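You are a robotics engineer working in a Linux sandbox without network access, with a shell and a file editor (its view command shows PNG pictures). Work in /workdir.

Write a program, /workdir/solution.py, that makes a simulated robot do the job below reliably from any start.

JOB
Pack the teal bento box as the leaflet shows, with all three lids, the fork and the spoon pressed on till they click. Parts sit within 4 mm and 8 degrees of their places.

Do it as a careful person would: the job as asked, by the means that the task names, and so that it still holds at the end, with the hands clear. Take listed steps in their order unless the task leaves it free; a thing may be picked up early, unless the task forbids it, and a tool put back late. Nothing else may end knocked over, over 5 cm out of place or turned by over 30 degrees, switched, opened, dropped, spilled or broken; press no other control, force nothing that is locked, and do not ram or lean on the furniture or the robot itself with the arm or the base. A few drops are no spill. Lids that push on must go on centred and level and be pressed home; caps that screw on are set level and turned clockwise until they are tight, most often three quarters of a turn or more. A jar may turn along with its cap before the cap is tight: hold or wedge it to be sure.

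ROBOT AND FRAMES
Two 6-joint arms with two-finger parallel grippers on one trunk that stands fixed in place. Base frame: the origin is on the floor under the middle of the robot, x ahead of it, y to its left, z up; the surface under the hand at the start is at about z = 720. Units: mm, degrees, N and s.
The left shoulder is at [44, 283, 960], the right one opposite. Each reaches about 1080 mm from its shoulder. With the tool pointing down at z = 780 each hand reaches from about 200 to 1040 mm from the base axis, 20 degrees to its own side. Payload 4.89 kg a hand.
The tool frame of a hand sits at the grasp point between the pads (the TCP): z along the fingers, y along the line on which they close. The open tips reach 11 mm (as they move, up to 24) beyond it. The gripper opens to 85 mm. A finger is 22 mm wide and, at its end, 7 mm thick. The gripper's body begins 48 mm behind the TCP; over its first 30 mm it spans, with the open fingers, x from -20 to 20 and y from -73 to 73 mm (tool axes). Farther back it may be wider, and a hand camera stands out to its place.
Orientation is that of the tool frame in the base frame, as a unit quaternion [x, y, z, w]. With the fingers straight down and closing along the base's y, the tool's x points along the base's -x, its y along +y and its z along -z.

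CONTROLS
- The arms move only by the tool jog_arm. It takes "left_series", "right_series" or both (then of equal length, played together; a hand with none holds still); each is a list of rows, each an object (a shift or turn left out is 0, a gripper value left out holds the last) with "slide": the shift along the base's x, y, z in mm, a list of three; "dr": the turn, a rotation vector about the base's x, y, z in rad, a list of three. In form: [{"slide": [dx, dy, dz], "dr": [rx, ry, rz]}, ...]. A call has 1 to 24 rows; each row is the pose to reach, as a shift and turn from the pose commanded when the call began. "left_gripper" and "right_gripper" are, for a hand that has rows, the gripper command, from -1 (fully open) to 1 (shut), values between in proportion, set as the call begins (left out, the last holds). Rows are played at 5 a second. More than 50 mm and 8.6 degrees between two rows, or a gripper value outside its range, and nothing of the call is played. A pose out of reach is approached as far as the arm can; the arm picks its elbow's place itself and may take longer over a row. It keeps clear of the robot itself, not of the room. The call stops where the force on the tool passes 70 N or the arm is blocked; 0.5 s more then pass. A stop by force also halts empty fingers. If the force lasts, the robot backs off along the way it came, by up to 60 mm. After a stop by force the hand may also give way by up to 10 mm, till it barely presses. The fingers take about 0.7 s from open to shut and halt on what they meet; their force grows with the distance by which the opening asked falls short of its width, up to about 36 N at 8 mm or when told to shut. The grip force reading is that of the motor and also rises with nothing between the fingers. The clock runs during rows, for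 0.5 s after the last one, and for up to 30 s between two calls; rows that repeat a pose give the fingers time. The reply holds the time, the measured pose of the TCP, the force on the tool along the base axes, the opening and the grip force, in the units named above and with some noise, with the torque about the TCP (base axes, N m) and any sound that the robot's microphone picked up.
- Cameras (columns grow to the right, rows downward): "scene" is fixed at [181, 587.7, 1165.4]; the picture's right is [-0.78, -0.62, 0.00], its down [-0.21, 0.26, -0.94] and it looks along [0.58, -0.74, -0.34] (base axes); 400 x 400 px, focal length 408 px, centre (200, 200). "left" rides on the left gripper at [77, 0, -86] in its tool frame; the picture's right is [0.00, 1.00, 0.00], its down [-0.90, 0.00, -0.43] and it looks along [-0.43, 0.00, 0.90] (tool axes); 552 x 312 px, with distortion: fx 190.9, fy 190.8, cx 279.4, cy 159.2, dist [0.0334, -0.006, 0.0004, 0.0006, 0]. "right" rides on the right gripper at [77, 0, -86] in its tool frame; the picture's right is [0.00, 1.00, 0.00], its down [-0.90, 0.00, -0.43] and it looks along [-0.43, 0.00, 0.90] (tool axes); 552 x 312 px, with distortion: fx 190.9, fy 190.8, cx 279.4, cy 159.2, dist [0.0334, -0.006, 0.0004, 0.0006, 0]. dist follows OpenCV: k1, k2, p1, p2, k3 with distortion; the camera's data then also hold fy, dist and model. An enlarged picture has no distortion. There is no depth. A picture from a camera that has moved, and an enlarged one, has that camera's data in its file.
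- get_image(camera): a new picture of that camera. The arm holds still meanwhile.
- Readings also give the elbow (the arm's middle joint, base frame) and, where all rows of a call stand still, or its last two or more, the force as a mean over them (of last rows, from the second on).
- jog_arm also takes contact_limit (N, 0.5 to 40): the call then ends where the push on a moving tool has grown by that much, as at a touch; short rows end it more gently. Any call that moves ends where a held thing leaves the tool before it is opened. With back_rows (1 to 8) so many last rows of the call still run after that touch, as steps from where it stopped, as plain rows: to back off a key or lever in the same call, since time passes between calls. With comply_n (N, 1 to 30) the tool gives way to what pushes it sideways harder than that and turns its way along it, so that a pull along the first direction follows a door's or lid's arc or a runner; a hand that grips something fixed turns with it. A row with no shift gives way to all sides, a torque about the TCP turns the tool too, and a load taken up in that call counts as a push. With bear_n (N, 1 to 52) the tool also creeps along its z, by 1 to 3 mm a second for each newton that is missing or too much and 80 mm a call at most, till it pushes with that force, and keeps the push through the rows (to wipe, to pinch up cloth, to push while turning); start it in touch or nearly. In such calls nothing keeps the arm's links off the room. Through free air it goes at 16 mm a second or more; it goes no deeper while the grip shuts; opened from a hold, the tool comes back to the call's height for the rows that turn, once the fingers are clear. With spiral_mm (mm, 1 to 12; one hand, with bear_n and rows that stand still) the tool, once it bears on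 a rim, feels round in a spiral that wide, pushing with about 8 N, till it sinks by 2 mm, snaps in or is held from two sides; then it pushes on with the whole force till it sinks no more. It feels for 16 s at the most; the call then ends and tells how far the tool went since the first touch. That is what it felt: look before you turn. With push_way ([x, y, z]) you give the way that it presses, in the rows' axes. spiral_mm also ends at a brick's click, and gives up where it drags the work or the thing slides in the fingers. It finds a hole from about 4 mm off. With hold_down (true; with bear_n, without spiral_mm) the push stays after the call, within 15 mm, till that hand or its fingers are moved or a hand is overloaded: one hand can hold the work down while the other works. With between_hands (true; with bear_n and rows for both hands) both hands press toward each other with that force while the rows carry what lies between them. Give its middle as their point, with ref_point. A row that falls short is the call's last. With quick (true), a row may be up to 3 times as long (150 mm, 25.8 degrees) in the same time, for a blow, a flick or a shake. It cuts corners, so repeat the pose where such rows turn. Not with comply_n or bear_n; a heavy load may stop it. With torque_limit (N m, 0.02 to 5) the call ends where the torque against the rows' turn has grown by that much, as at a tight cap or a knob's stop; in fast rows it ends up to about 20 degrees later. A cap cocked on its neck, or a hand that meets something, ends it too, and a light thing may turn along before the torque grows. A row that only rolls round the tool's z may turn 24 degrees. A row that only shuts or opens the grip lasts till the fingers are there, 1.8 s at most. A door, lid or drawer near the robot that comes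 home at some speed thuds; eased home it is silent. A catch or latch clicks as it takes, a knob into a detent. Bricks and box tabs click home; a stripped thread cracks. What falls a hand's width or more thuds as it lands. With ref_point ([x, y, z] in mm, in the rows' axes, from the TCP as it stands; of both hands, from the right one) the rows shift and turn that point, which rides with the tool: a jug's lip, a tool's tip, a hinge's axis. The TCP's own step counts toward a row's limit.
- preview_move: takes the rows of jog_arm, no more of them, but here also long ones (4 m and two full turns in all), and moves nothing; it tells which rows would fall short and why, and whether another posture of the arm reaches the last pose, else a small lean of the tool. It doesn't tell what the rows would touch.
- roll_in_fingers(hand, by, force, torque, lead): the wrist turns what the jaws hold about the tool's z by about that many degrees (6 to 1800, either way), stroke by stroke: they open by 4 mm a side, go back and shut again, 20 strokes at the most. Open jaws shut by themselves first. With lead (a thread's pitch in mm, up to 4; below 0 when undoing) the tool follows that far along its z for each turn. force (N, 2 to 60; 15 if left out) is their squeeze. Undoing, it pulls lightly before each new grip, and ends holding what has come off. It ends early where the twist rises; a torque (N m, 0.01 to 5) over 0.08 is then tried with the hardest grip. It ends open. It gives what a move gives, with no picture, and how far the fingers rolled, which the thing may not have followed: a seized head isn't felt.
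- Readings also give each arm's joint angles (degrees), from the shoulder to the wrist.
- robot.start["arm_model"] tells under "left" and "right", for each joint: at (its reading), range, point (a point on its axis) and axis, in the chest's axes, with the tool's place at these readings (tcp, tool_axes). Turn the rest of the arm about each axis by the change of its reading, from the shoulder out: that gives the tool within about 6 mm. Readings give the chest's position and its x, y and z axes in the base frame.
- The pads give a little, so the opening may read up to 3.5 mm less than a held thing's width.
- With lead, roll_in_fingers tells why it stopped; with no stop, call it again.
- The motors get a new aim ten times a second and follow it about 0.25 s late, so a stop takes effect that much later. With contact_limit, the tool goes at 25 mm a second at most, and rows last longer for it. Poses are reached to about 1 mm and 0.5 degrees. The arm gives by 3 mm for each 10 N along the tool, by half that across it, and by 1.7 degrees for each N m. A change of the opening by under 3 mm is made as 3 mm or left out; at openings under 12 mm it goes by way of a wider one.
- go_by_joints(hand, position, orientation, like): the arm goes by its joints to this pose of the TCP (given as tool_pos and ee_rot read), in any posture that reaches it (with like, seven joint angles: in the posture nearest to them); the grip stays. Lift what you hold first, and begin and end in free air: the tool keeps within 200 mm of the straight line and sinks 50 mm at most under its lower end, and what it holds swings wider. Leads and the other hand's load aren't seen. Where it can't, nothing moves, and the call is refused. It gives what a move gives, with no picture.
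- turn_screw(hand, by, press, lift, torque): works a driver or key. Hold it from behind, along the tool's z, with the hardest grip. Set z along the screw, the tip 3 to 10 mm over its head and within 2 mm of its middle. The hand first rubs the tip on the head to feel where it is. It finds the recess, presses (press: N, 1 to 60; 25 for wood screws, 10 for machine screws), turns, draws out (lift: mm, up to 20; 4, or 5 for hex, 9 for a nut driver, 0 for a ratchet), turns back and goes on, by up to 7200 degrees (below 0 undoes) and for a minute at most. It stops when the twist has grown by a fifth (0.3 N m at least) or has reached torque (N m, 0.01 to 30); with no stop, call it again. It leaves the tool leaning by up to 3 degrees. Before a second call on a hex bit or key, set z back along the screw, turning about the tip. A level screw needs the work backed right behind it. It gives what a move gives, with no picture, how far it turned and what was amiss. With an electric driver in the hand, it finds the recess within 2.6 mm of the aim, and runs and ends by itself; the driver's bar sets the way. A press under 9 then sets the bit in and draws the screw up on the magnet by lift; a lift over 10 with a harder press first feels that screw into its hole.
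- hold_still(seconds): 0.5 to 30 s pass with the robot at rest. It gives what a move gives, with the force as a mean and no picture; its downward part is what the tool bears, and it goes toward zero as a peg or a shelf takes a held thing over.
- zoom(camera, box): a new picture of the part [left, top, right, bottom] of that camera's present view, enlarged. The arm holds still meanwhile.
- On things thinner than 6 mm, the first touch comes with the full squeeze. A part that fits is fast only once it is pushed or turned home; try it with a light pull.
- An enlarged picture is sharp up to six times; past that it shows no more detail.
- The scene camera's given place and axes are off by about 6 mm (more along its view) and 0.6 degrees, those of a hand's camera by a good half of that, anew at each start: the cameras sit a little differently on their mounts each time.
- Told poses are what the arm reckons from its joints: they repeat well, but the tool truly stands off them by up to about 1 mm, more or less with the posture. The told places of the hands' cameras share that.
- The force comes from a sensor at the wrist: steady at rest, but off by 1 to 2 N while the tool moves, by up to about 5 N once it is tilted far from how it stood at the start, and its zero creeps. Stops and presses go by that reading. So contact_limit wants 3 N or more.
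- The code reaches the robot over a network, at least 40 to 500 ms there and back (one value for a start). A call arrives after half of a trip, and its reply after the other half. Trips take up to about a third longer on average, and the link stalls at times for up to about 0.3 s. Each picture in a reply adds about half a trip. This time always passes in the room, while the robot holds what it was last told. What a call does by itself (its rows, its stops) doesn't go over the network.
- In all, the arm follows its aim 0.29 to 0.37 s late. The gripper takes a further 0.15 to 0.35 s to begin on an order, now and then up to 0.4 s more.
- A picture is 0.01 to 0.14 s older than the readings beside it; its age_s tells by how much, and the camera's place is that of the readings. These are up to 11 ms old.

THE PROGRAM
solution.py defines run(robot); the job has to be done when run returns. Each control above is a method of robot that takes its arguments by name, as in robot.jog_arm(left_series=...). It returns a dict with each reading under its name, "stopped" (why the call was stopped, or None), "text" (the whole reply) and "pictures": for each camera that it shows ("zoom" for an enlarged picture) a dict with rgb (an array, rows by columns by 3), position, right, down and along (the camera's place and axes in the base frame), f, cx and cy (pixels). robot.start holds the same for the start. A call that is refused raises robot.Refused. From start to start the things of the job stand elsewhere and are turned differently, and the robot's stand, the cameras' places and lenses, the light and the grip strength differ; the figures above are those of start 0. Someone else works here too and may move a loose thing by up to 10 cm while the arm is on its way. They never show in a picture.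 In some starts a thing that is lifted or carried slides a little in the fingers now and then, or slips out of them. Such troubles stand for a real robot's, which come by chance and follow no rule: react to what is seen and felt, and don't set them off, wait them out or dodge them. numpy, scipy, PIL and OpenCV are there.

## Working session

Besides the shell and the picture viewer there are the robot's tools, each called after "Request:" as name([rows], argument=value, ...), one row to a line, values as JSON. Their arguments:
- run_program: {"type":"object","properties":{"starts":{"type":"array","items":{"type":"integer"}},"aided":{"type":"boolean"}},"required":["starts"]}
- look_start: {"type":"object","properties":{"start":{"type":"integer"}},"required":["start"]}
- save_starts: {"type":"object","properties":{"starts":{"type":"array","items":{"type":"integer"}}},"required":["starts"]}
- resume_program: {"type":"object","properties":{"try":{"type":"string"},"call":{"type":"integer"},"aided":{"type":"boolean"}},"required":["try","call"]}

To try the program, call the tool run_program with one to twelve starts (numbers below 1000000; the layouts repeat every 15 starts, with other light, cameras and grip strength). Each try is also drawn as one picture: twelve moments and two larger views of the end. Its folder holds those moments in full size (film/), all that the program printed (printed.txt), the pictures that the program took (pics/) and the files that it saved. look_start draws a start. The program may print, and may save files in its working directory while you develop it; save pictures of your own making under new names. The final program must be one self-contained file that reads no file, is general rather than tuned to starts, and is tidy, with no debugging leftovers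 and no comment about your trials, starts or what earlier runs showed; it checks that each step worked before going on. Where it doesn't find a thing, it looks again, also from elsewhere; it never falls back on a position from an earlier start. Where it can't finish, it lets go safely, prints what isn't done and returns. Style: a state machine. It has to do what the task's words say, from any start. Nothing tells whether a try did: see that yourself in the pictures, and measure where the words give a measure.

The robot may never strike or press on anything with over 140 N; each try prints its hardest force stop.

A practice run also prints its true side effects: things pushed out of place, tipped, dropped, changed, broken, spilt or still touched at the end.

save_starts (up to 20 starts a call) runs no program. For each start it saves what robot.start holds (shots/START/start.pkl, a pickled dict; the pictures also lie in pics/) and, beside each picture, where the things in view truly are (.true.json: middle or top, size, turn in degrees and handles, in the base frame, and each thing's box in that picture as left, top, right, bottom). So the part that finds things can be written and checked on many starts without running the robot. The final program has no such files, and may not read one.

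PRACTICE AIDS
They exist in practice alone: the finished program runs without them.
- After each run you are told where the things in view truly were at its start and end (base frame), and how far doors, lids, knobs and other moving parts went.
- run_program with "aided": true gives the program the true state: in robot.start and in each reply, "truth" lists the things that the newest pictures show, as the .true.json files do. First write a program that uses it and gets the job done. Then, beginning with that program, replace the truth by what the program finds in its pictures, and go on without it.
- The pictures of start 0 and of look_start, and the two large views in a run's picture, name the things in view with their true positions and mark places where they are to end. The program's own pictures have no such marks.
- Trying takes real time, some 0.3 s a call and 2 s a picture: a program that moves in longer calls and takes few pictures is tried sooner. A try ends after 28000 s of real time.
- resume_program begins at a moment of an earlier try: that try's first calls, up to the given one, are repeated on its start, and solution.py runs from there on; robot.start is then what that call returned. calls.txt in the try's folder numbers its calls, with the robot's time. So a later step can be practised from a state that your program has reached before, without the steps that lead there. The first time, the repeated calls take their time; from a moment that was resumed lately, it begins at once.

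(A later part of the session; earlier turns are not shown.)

```bash
cd /workdir; cat src/c_*.py src/d_*.py
```

```text
# ---------------------------------------------------------------------------------------------
# Pictures
# ---------------------------------------------------------------------------------------------

# Hue from and to, least and greatest saturation.
COLOURS = {
    "teal": (172, 199, 0.30, 1.1), "blue": (203, 228, 0.32, 1.1), "purple": (240, 285, 0.20, 1.1),
    "pink": (322, 349, 0.22, 1.1), "red": (352, 368, 0.33, 1.1), "pepper": (9, 20, 0.33, 1.1),
    "orange": (19, 33, 0.50, 1.1), "yellow": (34, 58, 0.55, 1.1), "tofu": (50, 72, 0.12, 0.42),
    "lime": (68, 93, 0.40, 1.1), "green": (94, 140, 0.28, 1.1), "warm": (-5, 125, 0.17, 1.1),
}


def ramp(value, middle, width):
    return np.clip((value - middle) / width + 0.5, 0, 1)


class View:
    """One picture of a hand's camera, taken with the tool at `position`.

    `mount` corrects the camera: a shift and a turn in its own axes, and its focal length.
    """

    def __init__(self, picture, position, mount, white=np.ones(3)):
        axes = np.column_stack([picture["right"], picture["down"], picture["along"]])
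        self.tool = pose_of(position, Rotation.from_matrix(axes).as_matrix() @ CAMERA[:3, :3].T)
        self.told_focal = float(picture["f"])
        self.centre = np.array([picture["cx"], picture["cy"]]) - 0.5
        self.rgb = (np.asarray(picture["rgb"]) / (255.0 * white)).astype(np.float32)
        self.smooth = cv2.GaussianBlur(self.rgb, (0, 0), 0.8)
        self.hsv = cv2.cvtColor(self.smooth, cv2.COLOR_RGB2HSV)
        self.masks = {}
        self.clear = np.ones(self.rgb.shape[:2], np.float32)
        self.set_mount(mount)

    def set_mount(self, mount):
        self.pose = self.tool @ CAMERA @ nudged(np.eye(4), mount)
        self.eye = self.pose[:3, 3]
        self.focal = self.told_focal * (1 + mount[6])

    def depth(self, points):
        return (points - self.eye) @ self.pose[:3, 2]

    def project(self, points):
        local = (points - self.eye) @ self.pose[:3, :3]
        return local[..., :2] / np.maximum(local[..., 2:], 5.0) * self.focal + self.centre

    def on_level(self, pixels, z):
        flat = (np.atleast_2d(pixels) - self.centre) / self.focal
        rays = np.column_stack([flat, np.ones(len(flat))]) @ self.pose[:3, :3].T
        return self.eye + rays * (z - self.eye[2]) / np.minimum(rays[:, 2:], -1e-3)

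    def cover(self, points):
        """The mask of the pixels that a convex body covers."""
        mask = np.zeros(self.rgb.shape[:2], np.uint8)
        cv2.fillConvexPoly(mask, cv2.convexHull(np.round(self.project(points)).astype(np.int32)), 1)
        return mask > 0

    def hide(self, points, margin=0.0):
        """Marks what a convex body hides, and `margin` mm around it."""
        spread = block(*[(-margin, margin)] * 3)
        self.clear[self.cover((points[:, None] + spread).reshape(-1, 3))] = 0

    def mask(self, *colours):
        """How much, from 0 to 1, each pixel is of one of the colours."""
        hue, saturation, value = np.moveaxis(self.hsv, 2, 0)
        if colours == ("dark",):
            return np.maximum(ramp(-saturation, -0.33, 0.15) * ramp(-value, -0.52, 0.1), ramp(-value, -0.13, 0.04))
        if colours not in self.masks:
            shares = []
            for low, high, least, most in (COLOURS[colour] for colour in colours):
                off = np.abs((hue - (low + high) / 2 + 180) % 360 - 180)
                shares.append(ramp(-off, (low - high) / 2, 3) * ramp(saturation, least, least / 2)
                              * ramp(-saturation, -most, 0.1))
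            self.masks[colours] = np.minimum(sum(shares), 1) * ramp(value, 0.1, 0.06)
        return self.masks[colours]

    @staticmethod
    def sample(image, pixels):
        grid = pixels.astype(np.float32).reshape(len(pixels), -1, 2)
        values = cv2.remap(image, grid[..., 0], grid[..., 1], cv2.INTER_LINEAR)
        return values.reshape(pixels.shape[:-1] + image.shape[2:])


def white_of(rgb):
    """The colour cast of a picture, from its bright and nearly grey pixels."""
    pixels = np.asarray(rgb, float).reshape(-1, 3)
    high, low = pixels.max(axis=1), pixels.min(axis=1)
    grey = pixels[(high - low < 0.28 * high) & (high > 100) & (high < 250)]
    return np.median(grey / grey.mean(axis=1, keepdims=True), axis=0) if len(grey) > 500 else np.ones(3)


# ---------------------------------------------------------------------------------------------
# Fitting outlines
# ---------------------------------------------------------------------------------------------

@dataclass
class Outline:
    """How a thing looks: convex bodies that stand out by colour, and loops drawn on its top.

    The `vague` bodies belong to it too, but have no edges to go by. `shade` is how much a change
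    of brightness counts as an edge of a body, beside a change of colour.
    """
    colours: tuple
    bodies: list
    loops: tuple = ()
    vague: tuple = ()
    shade: float = 0.1


def walk(points, pixels, step):
    """Evenly spaced points along a closed convex loop, and their outward normals in the picture."""
    closed = np.vstack([pixels, pixels[:1]])
    edges = np.diff(closed, axis=0)
    lengths = np.linalg.norm(edges, axis=1) + 1e-9
    ends = np.concatenate([[0], np.cumsum(lengths)])
    along = np.linspace(0, ends[-1], int(np.clip(ends[-1] / step, 8, 300)), endpoint=False)
    index = np.searchsorted(ends, along, side="right") - 1
    share = ((along - ends[index]) / lengths[index])[:, None]
    spots = points[index] * (1 - share) + points[(index + 1) % len(points)] * share
    normals = edges[index][:, ::-1] * (1, -1) / lengths[index, None]
    outward = np.sign(np.sum(normals * (pixels[index] - pixels.mean(axis=0)), axis=1))
    return spots, normals * outward[:, None]


def outline_points(outline, pose, view, with_loops=True):
    """The outline's points in the thing's own frame, their normals, and which are silhouette."""
    hulls = []
    for body in [*outline.bodies, *outline.vague]:
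        pixels = view.project(apply(pose, body)).astype(np.float32)
        order = cv2.convexHull(pixels, returnPoints=False)[:, 0]
        hulls.append((body[order], pixels[order]))
    found = []
    for number, (points, pixels) in enumerate(hulls[:len(outline.bodies)]):
        spots, normals = walk(points, pixels, 4.0)
        free = np.ones(len(spots), bool)
        for _, other in hulls[:number] + hulls[number + 1:]:
            free &= np.array([cv2.pointPolygonTest(other, tuple(pixel), True) < -2
                              for pixel in view.project(apply(pose, spots))], bool)
        found.append((spots[free], normals[free], np.ones(free.sum(), bool)))
    for loop in outline.loops if with_loops else ():
        spots, normals = walk(loop, view.project(apply(pose, loop)), 4.0)
        found.append((spots, normals, np.zeros(len(spots), bool)))
    return [np.concatenate(column) for column in zip(*found)]


def find_edges(outline, pose, view, reach, terrain=None):
    """Seeks the true edge up to `reach` mm beside each outline point that is in plain view."""
    spots, normals, silhouette = outline_points(outline, pose, view, reach < 2.5)
    world = apply(pose, spots)
    pixels, scale = view.project(world), view.focal / np.maximum(view.depth(world), 5.0)
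    span = float(np.clip(reach * np.median(scale), 2.0, 60.0))
    offsets = np.arange(-math.ceil(span) - 3, math.ceil(span) + 3.1, 0.5)
    lines = pixels[:, None] + offsets[:, None] * normals[:, None]
    clear = view.sample(view.clear, lines) > 0.99
    inside = view.sample(view.mask(*outline.colours), lines)
    colour = view.sample(view.smooth, lines)
    colour -= np.where(silhouette, 1 - outline.shade, 0.3)[:, None, None] * colour.mean(axis=2, keepdims=True)
    slope = np.linalg.norm(colour[:, 7:-5] - colour[:, 5:-7], axis=2)
    gate = inside[:, :-12] * (1 - inside[:, 12:] * silhouette[:, None]) * clear[:, :-12] * clear[:, 12:]
    offsets = offsets[6:-6]
    score = np.minimum(slope, 0.02 + 0.2 * slope) * gate * (1 - 0.5 * (offsets / (span + 1)) ** 2)
    best = np.argmax(score, axis=1)
    rows = np.arange(len(best))
    near = np.abs(offsets - offsets[best, None]) <= 1.5
    peak = np.maximum(slope - 0.6 * (slope * near).max(axis=1, keepdims=True), 0) * near + 1e-9 * near
    offset = (peak * offsets).sum(axis=1) / peak.sum(axis=1)
    seen = clear[:, len(clear[0]) // 2 - 6] & clear[:, len(clear[0]) // 2 + 6]
    if terrain is not None:
        seen &= terrain.shows(world, view.eye)
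    good = seen & (score[rows, best] > 0.006)
    return {"spots": spots[good], "normals": normals[good], "scale": scale[good], "seen": int(seen.sum()),
            "pixels": (pixels + offset[:, None] * normals)[good], "all": len(spots)}


def edge_errors(edges, pose, view):
    """How far, in mm, the outline lies outside the edges that were found."""
    gaps = view.project(apply(pose, edges["spots"])) - edges["pixels"]
    return np.sum(gaps * edges["normals"], axis=1) / edges["scale"]


def solve(errors, start, spread, tolerance, prior=None):
    """Robust least squares; `spread` tells how far each value is expected to lie from the prior."""
    values = np.array(start, float)
    prior = np.zeros(len(values)) if prior is None else prior
    for _ in range(3):
        now = errors(values)
        slopes = np.column_stack([(errors(values + 1e-4 * way) - now) / 1e-4 for way in np.eye(len(values))])
        weights = 1 / (1 + (now / tolerance) ** 2) ** 2
        normal = slopes.T @ (slopes * weights[:, None]) + np.diag(1 / spread ** 2)
        values -= np.linalg.solve(normal, slopes.T @ (weights * now) + (values - prior) / spread ** 2)
    return values


@dataclass
class Fit:
    """A fitted pose, the share of its visible outline that lies on edges, and the share that is visible."""
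    pose: np.ndarray
    match: float
    shown: float


def fit(outline, pose, views, spread, reach, terrain=None, axes=np.eye(3)):
    """Moves the outline onto the edges in the views, from up to `reach` mm off.

    `spread` is how far it is expected to move along and about the `axes`, in mm and degrees.
    """
    def moved(step):
        return nudged(pose, np.concatenate([axes @ step[:3], axes @ step[3:]]))

    def errors(step):
        return np.concatenate([edge_errors(edges, moved(step), view) for edges, view in zip(found, views)])

    spread = np.concatenate([spread[:3], np.radians(spread[3:])]) + 1e-6
    values = np.zeros(6)
    for span in [reach, *np.geomspace(reach, 1.2, 2 + round(math.log2(reach)))]:
        found = [find_edges(outline, moved(values), view, span, terrain) for view in views]
        values = solve(errors, values, spread, span / 2)
    tolerance = np.maximum(0.6, 1 / np.concatenate([edges["scale"] for edges in found]))
    seen, count = (sum(edges[key] for edges in found) for key in ("seen", "all"))
    return Fit(moved(values), np.sum(np.abs(errors(values)) < tolerance) / max(seen, 20), seen / count)


# ---------------------------------------------------------------------------------------------
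# The box and its parts. Each rests on its own z = 0, with its long side along x.
# ---------------------------------------------------------------------------------------------

TABLE_Z, BOARD_Z = 720.0, 729.0
BOARD = (-205, 125), (-420, 420)
FLOOR, RIM = 4.0, 48.0
SEAT_X, SEAT_Y, SLOT_Y = 37.0, 75.0, 37.0
BOX = Outline(("teal",), [block((-78.8, 78.8), (-113.8, 113.8), (0, RIM))])


def frame_walls(half_x, half_y, thickness, zs):
    return ([block((-half_x, half_x), (side * half_y, side * (half_y - thickness)), zs) for side in (1, -1)]
            + [block((side * half_x, side * (half_x - thickness)), (-half_y, half_y), zs) for side in (1, -1)])


def fixtures():
    """What stands fast on the board with the box, as convex bodies in the box's frame."""
    ribs = [block((x * 68, x * 76), (y * 31, y * 43), (0, 40)) for x in (1, -1) for y in (1, -1)]
    rests = [block((-176, -84), (y - 5, y + 5), (0, 8)) for y in (-289, -225)]
    racks = [block((x - 9, x + 9), (352, 403), (0, 12)) for x in (-25, 65)]
    holder = block((-165, -135), (-5, 85), (0, 23))
    floor = block((-79, 79), (-114, 114), (0, 8))
    return [floor, holder] + frame_walls(79, 114, 3, (0, RIM)) + ribs + rests + racks


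ROUND = tuple(range(0, 360, 5))
ANY_WAY, ACROSS, LENGTHWISE = ROUND[::3], (0, 180), (90, 270)
UPRIGHT, LYING, ON_SIDE, OVERTURNED = np.eye(4), turn("y", 90), turn("x", 90), turn("x", 180)


@dataclass
class Hold:
    """Where the jaws take a resting thing.

    They meet faces that lie `width` apart and end at height `top`, and reach down to height `low`.
    They stand at one of the `stations` along x, and close along y, turned by one of the `turns`.
    """
    width: float
    low: float
    top: float
    stations: tuple = (0,)
    turns: tuple = ACROSS
    asides: tuple = (0,)


@dataclass
class Rest:
    """A way for a thing to lie: its pose over the origin, and the holds that it then offers."""
    pose: np.ndarray
    holds: list


@dataclass(eq=False)
class Kind:
    """A sort of part. It looks the same after each of its `turns` about z, if `reversible` also overturned."""
    name: str
    outline: Outline
    rests: list
    turns: tuple = (0,)
    solids: list = None
    reversible: bool = False
    soft: bool = False

    def __post_init__(self):
        self.solids = self.solids or self.outline.bodies
        self.points = np.vstack(self.solids)
        self.middle = (self.points.min(axis=0) + self.points.max(axis=0)) / 2
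        self.radius = float(np.linalg.norm(self.points - self.middle, axis=1).max())
        self.rests = [Rest(self.settled(rest.pose), rest.holds) for rest in self.rests]
        self.shell = shell(*zip(self.points.min(axis=0), self.points.max(axis=0)), 15)
        self.skin = skin(self.solids, 160)
        body = self.outline.bodies[0]
        spots = body[np.linspace(0, len(body) - 1, 24).astype(int)]
        self.filling = np.vstack([share * spots + (1 - share) * body.mean(axis=0) for share in (0.2, 0.4, 0.6, 0.8)])

    def settled(self, pose):
        """A pose turned like the given one, with the middle over the origin and the lowest point at z = 0."""
        x, y, _ = apply(pose, self.middle)
        return shift(-x, -y, -apply(pose, self.points)[:, 2].min()) @ pose

    def turned(self, pose, about):
        """The pose after a turn of the thing about its middle, in its own axes."""
        return pose @ shift(*self.middle) @ about @ shift(*-self.middle)


def spread_out(step, count):
    return (0, *(side * step * number for number in range(1, count + 1) for side in (1, -1)))


def divider():
    rests = [Rest(UPRIGHT, [Hold(3, 19, 36, spread_out(14, 3))]), Rest(ON_SIDE, [Hold(36, 0.6, 3, spread_out(14, 4))])]
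    return Kind("divider", Outline(("lime",), [block((-75, 75), (-1.5, 1.5), (0, 36))]), rests, (0, 180), reversible=True)


def pot(name, colour):
    outline = Outline((colour,), [turned_body((23.6, 21.3), (23.6, 28.3))], [circle(23.6, 28.3), circle(21, 28.3)],
                      [turned_body((21.3, 0), (21.3, 22))])
    rests = [Rest(UPRIGHT, [Hold(47, 16, 28, turns=ANY_WAY)]),
             Rest(LYING, [Hold(47, 13, 34, (10,)), Hold(28.3, 22, 46, turns=LENGTHWISE)]),
             Rest(OVERTURNED, [Hold(42.6, 12, 28, turns=ANY_WAY)])]
    return Kind(name, outline, rests, ROUND, [turned_body((21, 0), (23.5, 21), (23.5, 28.3))])


def pot_lid():
    outline = Outline(("purple",), [turned_body((26.7, 0), (26.8, 9.5))], [circle(26.8, 9.5)])
    flat = [Hold(53.6, 1.5, 9.5, turns=ANY_WAY)]
    rests = [Rest(UPRIGHT, flat), Rest(LYING, [Hold(53.6, 17, 37), Hold(9.5, 36, 53, turns=LENGTHWISE)]),
             Rest(OVERTURNED, flat)]
    return Kind("pot lid", outline, rests, ROUND)


def cup(name, *colours):
    body, food = turned_body((20.3, 0), (24, 25.4)), turned_body((19, 25), (17, 36))
    rests = [Rest(UPRIGHT, [Hold(47.5, 13, 25, turns=ANY_WAY)]),
             Rest(LYING, [Hold(47.5, 13, 34, (3,)), Hold(36, 20, 42, turns=LENGTHWISE)]),
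             Rest(OVERTURNED, [Hold(47, 6, 20, turns=ANY_WAY)])]
    return Kind(name, Outline(colours, [body], vague=[food]), rests, ROUND, [body, food], soft=True)


def wrap():
    rests = [Rest(UPRIGHT, [Hold(42, 10, 25, turns=ANY_WAY)]),
             Rest(LYING, [Hold(42, 11, 32, (2,)), Hold(25.5, 18, 41, turns=LENGTHWISE)])]
    return Kind("wrap", Outline(("warm",), [turned_body((20.8, 0), (20.9, 25.5))]), rests, ROUND, reversible=True, soft=True)


def pick():
    head, stem = turned_body((6.35, 21.3), (6.35, 32.4), (4.4, 35)), turned_body((0.65, 0), (1.75, 5.6), (1.75, 22))
    lying = [Hold(12.7, 1.2, 9, (11.5, 7.5, 3.5)), Hold(35, 1.2, 9, (0,), LENGTHWISE, (0, 5, -5)), Hold(3.5, 1.2, 8, (-10.5,))]
    rests = [Rest(UPRIGHT, [Hold(12.7, 23, 33, turns=ANY_WAY)]), Rest(LYING, lying),
             Rest(OVERTURNED, [Hold(12.7, 3, 13, turns=ANY_WAY)])]
    return Kind("pick", Outline(("red",), [head, stem]), rests, ROUND)


def big_lid():
    plate = block((-117.8, 117.8), (-82.8, 82.8), (0, 10.8))
    tray = [wall + (0, -TRAY_Y, 0) for wall in frame_walls(64.3, 27.4, 2.7, (11, 16.6))]
    clips = [block((x - 4, x + 4), (y - 10.5, y + 10.5), (11, 25)) for x in (-18, 46) for y in (FORK_Y, SPOON_Y)]
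    outline = Outline(("lime",), [plate], [rectangle((-61.7, 61.7), (-TRAY_Y - 24.7, -TRAY_Y + 24.7), 16.6)])
    return Kind("big lid", outline, [Rest(UPRIGHT, [Hold(12, 15, 34, spread_out(15, 2))])],
                solids=[plate, block((-45, 45), (-6, 6), (11, 35))] + tray + clips)


def ice_pack():
    outline = Outline(("blue",), [rounded_block((-60, 60), (-22.9, 22.9), (0, 17.8), 3.2)])
    rests = [Rest(UPRIGHT, [Hold(46, 7.5, 16, spread_out(15, 2))]), Rest(ON_SIDE, [Hold(18, 24, 44, spread_out(15, 3))])]
    return Kind("ice pack", outline, rests, (0, 180), reversible=True)


def cutlery(name, colour, head):
    handle = rounded_block((-25.5, 63), (-6.45, 6.45), (0, 9.2), 3)
    off_ground = Hold(13, 1.2, 8, (13, 5, 22, -8, 34))
    rests = [Rest(UPRIGHT, [Hold(13, -1.5, 8, (13, 5, 22)), off_ground]),
             Rest(OVERTURNED, [Hold(13, 1.2, 8, (13, -12, 34, 52))])]
    return Kind(name, Outline((colour,), [handle, head]), rests)


TRAY_Y, FORK_Y, SPOON_Y = 49.1, 32.0, 64.0
DIVIDER, POT_LID, WRAP, PICK, BIG_LID, ICE_PACK = divider(), pot_lid(), wrap(), pick(), big_lid(), ice_pack()
PEPPER_POT, TOFU_POT = pot("pepper pot", "pepper"), pot("tofu pot", "tofu")
CARROT_CUP, BROCCOLI_CUP = cup("carrot cup", "yellow", "orange"), cup("broccoli cup", "green")
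FORK = cutlery("fork", "orange", np.array([(x, side * y, z) for x, y in ((-25.5, 6.5), (-35, 10.6), (-62.6, 10.6))
                                           for side in (1, -1) for z in (4, 6.3)]))
SPOON = cutlery("spoon", "pink", np.vstack([circle(1, 9) * (19, 13.1, 1), circle(1, 2) * (10, 7, 1)]) - (44.4, 0, 0))


@dataclass(eq=False)
class Thing:
    """One part, where it was last seen. Of a `vague` one only the spot is known, not how it lies."""
    kind: Kind
    pose: np.ndarray
    vague: bool = False
    packed: bool = False
    clicked: bool = False

    @property
    def middle(self):
        return apply(self.pose, self.kind.middle)

    def bodies(self):
        return [apply(self.pose, solid) for solid in self.kind.solids]


def resting_frame(kind, pose):
    """The rest that is nearest to the thing's pose, and the frame, level or not, in which it rests so."""
    downhill = math.degrees(math.atan2(-pose[2, 1], -pose[2, 0]))
    options = [(rest, pose @ turn("z", about) @ inverse(rest.pose))
               for rest in kind.rests for about in ((downhill,) if kind.turns is ROUND else kind.turns)]
    return max(options, key=lambda option: option[1][2, 2])
```

```bash
cd /workdir; cat src/e_*.py src/f_*.py
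```

```text
# ---------------------------------------------------------------------------------------------
# Planning
# ---------------------------------------------------------------------------------------------

HOVER = 45.0
TILTS = (0, 8, -8, 16, -16, 24, -24, 32, -32, 40, -40, 48, -48, 56, -56)
AMPLE_ROOM = 14.0
# How much wider than a thing the jaws stand at the least, to take it, to let it go and to pass it on.
TAKING_GAP, LEAVING_GAP, PASSING_GAP = 5.0, 3.5, 16.0


class Prism:
    """The space under a convex body."""

    def __init__(self, body):
        corners = cv2.convexHull(body[:, :2].astype(np.float32))
        corners = cv2.approxPolyDP(corners, 0.2, True)[:, 0].astype(float)
        normals = unit(np.roll(corners, -1, axis=0) - corners)[:, ::-1] * (1, -1)
        self.normals = normals * np.sign(normals[0] @ (corners[0] - corners.mean(axis=0)))
        self.offsets = np.sum(self.normals * corners, axis=1)
        self.low, self.high, self.top = corners.min(axis=0), corners.max(axis=0), body[:, 2].max()

    def near(self, balls, reach):
        """The numbers of the balls that come within `reach` of it from the side, and their distances."""
        x, y, _, radius = balls.T
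        reach = reach + radius
        index = np.flatnonzero((x > self.low[0] - reach) & (x < self.high[0] + reach)
                               & (y > self.low[1] - reach) & (y < self.high[1] + reach))
        return index, (balls[index, :2] @ self.normals.T - self.offsets).max(axis=1) - radius[index]


class Terrain:
    """All that stands on and around the table."""

    def __init__(self, box, things):
        ground = [block((-1500, 1500), (-1500, 1500), (TABLE_Z - BOARD_Z,)), block(*BOARD, (0,))]
        neighbours = [block((-400, 600), (side * 520, side * 1200), (120,)) for side in (1, -1)]
        leaflet = [block((148 + 0.38 * z, 600), (-240, 240), (z + 60,)) for z in range(0, 300, 60)]
        bodies = [apply(box, body) for body in ground + neighbours + leaflet + fixtures()]
        self.prisms = [Prism(body) for body in bodies + [body for thing in things for body in thing.bodies()]]

    def room(self, balls, ample=AMPLE_ROOM):
        """How far each ball (x, y, z, radius) is, sideways, from all that reaches up to it."""
        flat = balls.reshape(-1, 4)
        order = np.argsort(flat[:, 2] - flat[:, 3])
        flat = np.asfortranarray(flat[order])
        bottoms, room = flat[:, 2] - flat[:, 3], np.full(len(flat), ample)
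        for prism in self.prisms:
            index, gaps = prism.near(flat[:np.searchsorted(bottoms, prism.top + 0.5)], ample)
            room[order[index]] = np.minimum(room[order[index]], gaps)
        return room.reshape(balls.shape[:-1])

    def lift_for(self, balls, room):
        """How far the balls must rise to pass over all that lies within `room` of them."""
        flat = np.asfortranarray(balls.reshape(-1, 4))
        lift = -np.inf
        for prism in self.prisms:
            index, gaps = prism.near(flat, room)
            close = flat[index[gaps < room]]
            lift = max(lift, np.max(prism.top - close[:, 2] + close[:, 3], initial=-np.inf))
        return lift

    def height(self, points):
        """The height of the highest thing under or over each point."""
        flat = np.asfortranarray(np.insert(points.reshape(-1, 3), 3, 0, axis=1))
        heights = np.full(len(flat), -np.inf)
        for prism in self.prisms:
            index, gaps = prism.near(flat, 0.0)
            heights[index[gaps < 0]] = np.maximum(heights[index[gaps < 0]], prism.top)
        return heights.reshape(points.shape[:-1])

    def shows(self, points, eye):
        """Which points can be seen from the eye."""
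        rays = points[:, None] + np.arange(2, 120, 2.0)[:, None] * unit(eye - points)[:, None]
        return self.room(np.insert(rays + 2 * UP, 3, 0, axis=2), 1.0).min(axis=1) > 0.5


@cache
def jaw_pose(width, low, top, tilt):
    """The tool pose, tilted about y, whose pads reach down to `low` and meet the faces at x = 0."""
    pose = turn("y", tilt) @ DOWN
    pose[2, 3] = low - apply(pose, block((-11, 11), (0,), (tip_of(width),)))[:, 2].min()
    pad = apply(pose, block(np.linspace(-11, 11, 23), (0,), tip_of(width) - np.arange(0, 36)))
    pose[0, 3] = -pad[pad[:, 2] <= top, 0].mean()
    return pose


def tools_for(kind, hold):
    """The tool poses of a hold in the frame that the thing rests in, and what each costs."""
    options = [(shift(station, aside) @ turn("z", about) @ jaw_pose(hold.width, hold.low, hold.top, tilt),
                math.hypot(station - hold.stations[0], aside) / min(kind.radius / 6, 15))
               for station, aside, about, tilt in product(hold.stations, hold.asides, hold.turns, TILTS)]
    return [np.array(column) for column in zip(*options)]


def rate_poses(side, poses, opening, terrain):
    """For each tool pose: what it costs to go down to it with the jaws so open, and the room around them."""
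    _, first, back = np.unique(np.round(poses.reshape(-1, 16) + 1e-4, 2) + 0.0, axis=0, return_index=True,
                               return_inverse=True)
    poses = poses[first]
    reach = np.minimum(spare_reach(side, poses), spare_reach(side, shift(z=HOVER) @ poses))
    roll = np.abs(roll_of(side, poses))
    tilt = tilt_of(poses)
    able = (reach > 5) & (roll < ROLL_LIMIT) & (tilt < 62)
    rooms = np.zeros(len(poses))
    rooms[able] = terrain.room(robot_balls(side, poses[able], jaw_opening(opening))).min(axis=1)
    costs = 18 / np.maximum(rooms + 0.3, 0.3) + (tilt / 22) ** 2 + np.maximum(35 - reach, 0) / 10 + (roll / 170) ** 2
    return np.where(rooms > 0.2, costs, np.inf)[back.ravel()], rooms[back.ravel()]


@dataclass
class Move:
    """One hand's way of taking a thing and bringing it to `place`.

    That is its seat, unless it is `staged` on a free spot or passed to the other hand's `onward` move.
    """
    cost: float
    side: int
    grasp: np.ndarray
    width: float
    room: float
    place: np.ndarray
    staged: bool = False
    onward: "Move" = None


def cheapest(moves):
    return min(filter(None, moves), key=lambda move: move.cost, default=None)


def takings(kind, pose, side, terrain):
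    """For each hold of the thing, the moves by which the hand can take it from the pose or leave it there."""
    rest, frame = resting_frame(kind, pose)
    for rank, hold in enumerate(rest.holds):
        tools, base = tools_for(kind, hold)
        costs, rooms = rate_poses(side, frame @ tools, hold.width + TAKING_GAP, terrain)
        moves = [Move(cost, side, grasp, hold.width, room, pose)
                 for cost, grasp, room in zip(costs + base + 4 * rank, inverse(pose) @ frame @ tools, rooms) if cost < np.inf]
        if moves:
            yield moves


def plan_setting(moves, places, terrain):
    """The best of the moves, all by one hand and one hold, to end at one of the places; or None."""
    tools = np.array(places)[:, None] @ np.array([move.grasp for move in moves])
    costs = rate_poses(moves[0].side, tools.reshape(-1, 4, 4), moves[0].width + LEAVING_GAP, terrain)[0]
    costs = costs.reshape(len(places), -1) + [move.cost for move in moves]
    where, which = np.unravel_index(np.argmin(costs), costs.shape)
    return replace(moves[which], cost=costs.min(), place=places[where]) if costs.min() < np.inf else None


def plan_direct(kind, pose, places, terrain):
    """The best single move of a thing from its pose to one of the places, or None."""
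    return cheapest(plan_setting(moves, places, terrain) for side in (1, -1) for moves in takings(kind, pose, side, terrain))


def hands_clear(first, second):
    """Whether the grippers of two moves keep apart, each also while it is open and drawn back."""
    def balls(move, opening, backs):
        own = gripper_balls(round(jaw_opening(move.width + opening)))[::2]
        return np.vstack([np.column_stack([apply(move.grasp @ shift(z=-back), own[:, :3]), own[:, 3]]) for back in backs])

    for backs in ((0,), (30, 60)):
        for moving, still in ((first, second), (second, first)):
            one, other = balls(moving, PASSING_GAP, backs), balls(still, 0, (0,))
            if np.min(cdist(one[:, :3], other[:, :3]) - one[:, 3:] - other[:, 3]) < 9:
                return False
    return True


def plan_meeting(first, second, box, terrain):
    """The first move, ending in front of the box with both hands leaning alike toward the thing; or None."""
    down, apart = unit(first.grasp[:3, 2] + second.grasp[:3, 2]), unit(first.grasp[:3, 2] - second.grasp[:3, 2])
    axes = np.array([first.side * np.cross(apart, down), -first.side * apart, -down])
    middle = shift(*-(first.grasp + second.grasp)[:3, 3] / 2)
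    options = list(product((0, 60, -60), (70, 100, 130), (0, 15, -15, 30, -30)))
    poses = np.array([shift(box[0, 3] - 140, y, BOARD_Z + z) @ turn("z", about) @ pose_of(rotation=axes) @ middle
                      for y, z, about in options])
    costs = sum(rate_poses(move.side, poses @ move.grasp, move.width + PASSING_GAP, terrain)[0] for move in (first, second))
    costs += [z / 30 + abs(about) / 10 for _, z, about in options]
    if costs.min() == np.inf:
        return None
    return replace(first, cost=first.cost + second.cost + costs.min() / 2, place=poses[np.argmin(costs)], onward=second)


def plan_passed(kind, pose, place, box, terrain):
    """The best move in which one hand takes the thing and the other takes it over and sets it down, or None."""
    moves = []
    for side in (1, -1):
        firsts, seconds = sum(takings(kind, pose, side, terrain), []), sum(takings(kind, place, -side, terrain), [])
        if firsts and seconds:
            cosines = np.array([move.grasp[:3, 2] for move in firsts]) @ np.array([move.grasp[:3, 2] for move in seconds]).T
            costs = np.add.outer([move.cost for move in firsts], [move.cost for move in seconds])
            fitting = np.argwhere((cosines > -0.45) & (cosines < 0.55))
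            pairs = ((firsts[one], seconds[other]) for one, other in fitting[np.argsort(costs[tuple(fitting.T)])[:5000]])
            moves += [plan_meeting(*pair, box, terrain) for pair in islice((pair for pair in pairs if hands_clear(*pair)), 4)]
    return cheapest(moves)


def plan_press(point, side, terrain):
    """The best tool pose for pressing down on the point with the shut fingers' tips, or None."""
    poses = np.array([shift(*point) @ turn("z", about) @ jaw_pose(0, 0, 0.2, tilt)
                      for about in ROUND[::3] for tilt in TILTS[:9]])
    costs = rate_poses(side, shift(z=1) @ poses, 0, terrain)[0]
    return poses[np.argmin(costs)] if np.isfinite(costs.min()) else None


def staging_places(kind, pose, box, terrain):
    """Poses on free spots of the board in which the thing lies as it does in the given pose."""
    lopsided = kind.turns is not ROUND or 10 < lean(pose) < 170
    rests = [turn("z", about) @ kind.settled(pose) for about in (range(0, 360, 45) if lopsided else (0,))]
    (front, back), (right, left) = BOARD
    edge = min(kind.radius + 15, 65)
    grid = apply(box, block(np.arange(front + edge, back - edge, 12), np.arange(right + edge, left - edge, 12), (0,)))
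    places = []
    for rest in rests:
        footprint = np.unique((apply(rest, kind.shell) * (1, 1, 0)).round(1), axis=0)
        room = terrain.room(np.insert(grid[:, None] + footprint + 10 * UP, 3, 10, axis=2), 30.0).min(axis=1)
        for _ in range(3 if lopsided else 6):
            if room.max() > 0:
                spot = grid[np.argmax(room - 0.005 * np.abs(grid[:, 1]))]
                places.append(shift(*spot) @ rest)
                room[np.linalg.norm(grid - spot, axis=1) < 90] = 0
    return places


def alike(kind, places):
    return [place @ turn("z", about) for place in places for about in kind.turns]


def plan_aside(kind, pose, box, terrain):
    """The best move of a thing to any free spot, where it lies much as it does now; or None."""
    spots = staging_places(kind, resting_frame(kind, pose)[0].pose, box, terrain)
    move = cheapest(plan_direct(kind, pose, alike(kind, [spot]), terrain) for spot in spots[::1 + len(spots) // 9])
    return move and replace(move, staged=True)


def plan_move(kind, pose, place, box, terrain):
    """The best next move toward the place: straight there, by way of a free spot, or from hand to hand."""
    moves = [plan_direct(kind, pose, alike(kind, [place]), terrain)]
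    if moves[0] and moves[0].cost < 15:
        return moves[0]
    spots = [] if kind is DIVIDER else staging_places(kind, LYING if kind is PICK else UPRIGHT, box, terrain)
    onward = [(plan_direct(kind, spot, alike(kind, [place]), terrain), spot) for spot in spots]
    onward = sorted((pair for pair in onward if pair[0]), key=lambda pair: pair[0].cost)[:10]
    for second, spot in onward:
        first = plan_direct(kind, pose, alike(kind, [spot]), terrain)
        if first:
            costs = sorted([first.cost, second.cost])
            moves.append(replace(first, cost=costs[1] + 0.2 * costs[0] + 4, staged=True))
    if not any(moves):
        moves = [plan_passed(kind, pose, place, box, terrain)]
        for _, spot in onward[:2]:
            first = plan_passed(kind, pose, spot, box, terrain)
            moves.append(first and replace(first, cost=first.cost + 4, onward=replace(first.onward, staged=True)))
    return cheapest(moves)


# ---------------------------------------------------------------------------------------------
# A hand with its camera
# ---------------------------------------------------------------------------------------------

class Blocked(Exception):
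    """A move did not end where it should."""


class Hand:
    """One arm: its readings, its moves and its pictures.

    `held` is the part between its fingers, with its pose in the tool frame. `box` is the box's pose
    as this arm's joints tell it.
    """

    def __init__(self, robot, name):
        self.robot, self.name = robot, name
        self.side = 1 if name == "left" else -1
        self.lens = robot.start["pictures"][name]
        self.mount, self.white, self.box, self.held = np.zeros(7), None, None, None
        self.heard = ""
        self.read(robot.start)

    def read(self, reply):
        rotation = Rotation.from_quat(reply[self.name + "_ee_rot"]).as_matrix()
        self.pose = pose_of(reply[self.name + "_tool_pos"], rotation)
        self.width = float(np.clip(reply[self.name + "_grip_width"], 0, FULLY_OPEN + 1))
        self.force = np.array(reply[self.name + "_contact_force"])
        self.squeeze = reply[self.name + "_grasp_force"]

    @property
    def load(self):
        """Points around what the hand carries, in the tool frame."""
        return apply(self.held.pose, self.held.kind.shell) if self.held else np.zeros((0, 3))

    def play(self, poses, opening=None, **options):
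        """Moves through the poses; returns why the move was stopped, or None."""
        if opening is not None:
            options[self.name + "_gripper"] = float(np.clip(1 - 2 * opening / FULLY_OPEN, -1, 1))
        poses = [row for start, end in zip([self.pose] + poses, poses) for row in rows_between(start, end, math.ceil(
            max(distance(start, end) / 48, np.linalg.norm(turn_between(start, end)) / 0.146, 1)))]
        for first in range(0, len(poses), 24):
            rows = [{"slide": (pose[:3, 3] - self.pose[:3, 3]).tolist(), "dr": turn_between(self.pose, pose).tolist()}
                    for pose in poses[first:first + 24]]
            reply = self.robot.jog_arm(**{self.name + "_series": rows}, **options)
            self.read(reply)
            self.heard += reply["text"]
            if reply["stopped"]:
                return reply["stopped"]
        return None

    def grip(self, opening):
        if self.play([self.pose] * 4, opening):
            self.play([self.pose] * 4, opening)

    def grips(self, kind, width):
        """Whether the jaws bear on a thing of that kind and width."""
        return self.squeeze > 0.6 and max(width - (11 if kind.soft else 5), 1.2) < self.width < width + 3

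    def take(self, thing, move):
        """Shuts the jaws on the thing, gently if it is soft; tells whether they have it."""
        self.grip(move.width - (6.5 if thing.kind.soft else 10))
        if self.grips(thing.kind, move.width):
            self.held, self.heard = Thing(thing.kind, inverse(self.pose) @ thing.pose), ""
            self.held.pose[1, 3] = inverse(move.grasp)[1, 3]
        return self.held is not None

    def let_go(self, opening):
        self.held = None
        self.grip(opening)

    def slide(self, goal, step=25.0, **options):
        """Moves in a straight line and settles there."""
        return self.play(straight_path(self.side, self.pose, goal, step) + [goal], **options)

    def within_reach(self, pose, spare=4.0):
        """The pose, drawn level toward the shoulder as far as it takes to reach it."""
        inward = shift(*(2 * unit((SHOULDER * (1, self.side, 1) - pose[:3, 3]) * (1, 1, 0))))
        for _ in range(200):
            if spare_reach(self.side, pose) >= spare:
                break
            pose = inward @ pose
        return pose

    def path_through(self, corners, step=40.0):
        return [row for start, end in zip(corners, corners[1:]) for row in straight_path(self.side, start, end, step)]

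    def level_for(self, corners, terrain, opening):
        """The height of the TCP at which the hand and its load clear all along the way, seen or not."""
        rows = np.array(corners[:1] + self.path_through(corners, 20.0))
        rows[:, 2, 3] = 0
        carried = np.insert(np.vstack([apply(row, self.load) for row in rows]), 3, 0, axis=1)
        balls = np.vstack([robot_balls(self.side, rows, opening).reshape(-1, 4), carried])
        return max(terrain.lift_for(balls, 12.0), BOARD_Z + 36 - np.min(balls[:, 2] - balls[:, 3])) + 12.0

    def above(self, pose, terrain, opening):
        """The pose, raised clear of all around it."""
        level = self.level_for([pose], terrain, opening)
        return self.within_reach(shift(z=max(level - pose[2, 3], 25)) @ pose)

    def travel(self, goal, terrain, opening=None):
        """Goes up, across and down to the goal."""
        routes = []
        for back in (0, 70, 140):
            detour = [shift(x=-back) @ self.pose, shift(x=-back) @ goal] if back else []
            corners = [self.pose] + detour + [goal]
            level = self.level_for(corners, terrain, max(self.width, opening or 0))
            routes.append((max(level, self.pose[2, 3], goal[2, 3]) + back / 10, level, corners))
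        _, level, corners = min(routes, key=lambda route: route[0])
        high = [self.within_reach(shift(z=max(level - corner[2, 3], 0)) @ corner) for corner in corners]
        rows = []
        for leg in ([self.pose, high[0]], high, [high[-1], goal]):
            if distance(leg[0], leg[-1]) > 2 or leg is high:
                rows += [self.within_reach(row, 1.0) for row in self.path_through(leg) + [leg[-1]]]
        stopped = self.play(rows + [goal], opening)
        if stopped or distance(self.pose, goal) > 5:
            raise Blocked(stopped or "the hand fell short of its goal")

    def feel_to(self, goal):
        """Goes to the goal, unless it touches something; returns how far short of the goal it ended."""
        self.play(straight_path(self.side, self.pose, goal, 5.0) + [goal], contact_limit=6)
        return distance(self.pose, goal)

    def push_down(self, goal, force, firm=True):
        """Pushes slowly to the goal, if firm on against it, with that force; returns how far above it it ended."""
        beyond = shift(z=(-0.6 * force - 3) * firm) @ goal
        step = max(0.8, distance(self.pose, beyond) / 22.5)
        self.play(straight_path(self.side, self.pose, beyond, step)[:24], contact_limit=force)
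        return self.pose[2, 3] - goal[2, 3]

    def rise(self, height):
        stopped = self.slide(self.within_reach(shift(z=height) @ self.pose), 20.0)
        if stopped:
            raise Blocked(stopped)

    def peer(self, eye, target, terrain, roll=None, opening=FULLY_OPEN):
        """Brings the camera to look at the target from the eye, or from as near it as the arm gets."""
        roll = roll_of(self.side, self.pose) if roll is None else roll
        inward = 20 * unit((SHOULDER * (1, self.side, 1) - eye) * (1, 1, 0))
        options = []
        for steps in range(16):
            place = eye + steps * inward
            camera = frame_along(place, target - place + (1e-3, 0, 0))
            poses = np.array([camera @ turn("z", about) @ inverse(CAMERA) for about in range(0, 360, 10)])
            rolls, tilts = roll_of(self.side, poses), tilt_of(poses)
            able = (spare_reach(self.side, poses) > 25) & (np.abs(rolls) < ROLL_LIMIT) & (tilts < 60)
            able &= terrain.room(robot_balls(self.side, poses, FULLY_OPEN) - (0, 0, 20, 0)).min(axis=1) >= AMPLE_ROOM
            costs = steps + np.abs(rolls - roll) / 30 + (tilts / 45) ** 2
            options += list(zip(costs[able], poses[able]))
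        if not options:
            raise Blocked("there is no way to look at that spot")
        self.travel(min(options, key=lambda option: option[0])[1], terrain, opening)

    def picture(self, left, top, right, bottom):
        """An enlarged picture of that part of the camera's view, with the fingers marked as hiding it."""
        reply = self.robot.zoom(camera=self.name, box=[int(left), int(top), int(right), int(bottom)])
        picture = reply["pictures"]["zoom"]
        self.heard += reply["text"]
        if self.white is None:
            self.white = white_of(picture["rgb"])
        view = View(picture, self.pose[:3, 3], self.mount, self.white)
        view.width, self.pose = self.width, view.tool
        for body in finger_bodies(self.width):
            view.hide(apply(view.tool, body), 1.5)
        return view

    def look_at(self, points):
        """A picture that shows the points as large as it can."""
        rows, columns = np.shape(self.lens["rgb"])[:2]
        local = apply(inverse(self.pose @ CAMERA @ nudged(np.eye(4), self.mount)), points)
        pixels = local[:, :2] / np.maximum(local[:, 2:], 30) * self.lens["f"] + (self.lens["cx"], self.lens["cy"])
        low, high = np.clip([pixels.min(axis=0), pixels.max(axis=0)], 0, (columns, rows))
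        half = np.clip(np.max((high - low + 8) / (columns, rows)), 0.2, 0.8) * np.array([columns, rows]) / 2
        middle = np.clip((low + high) / 2, half, (columns, rows) - half)
        return self.picture(*(middle - half), *(middle + half))
```

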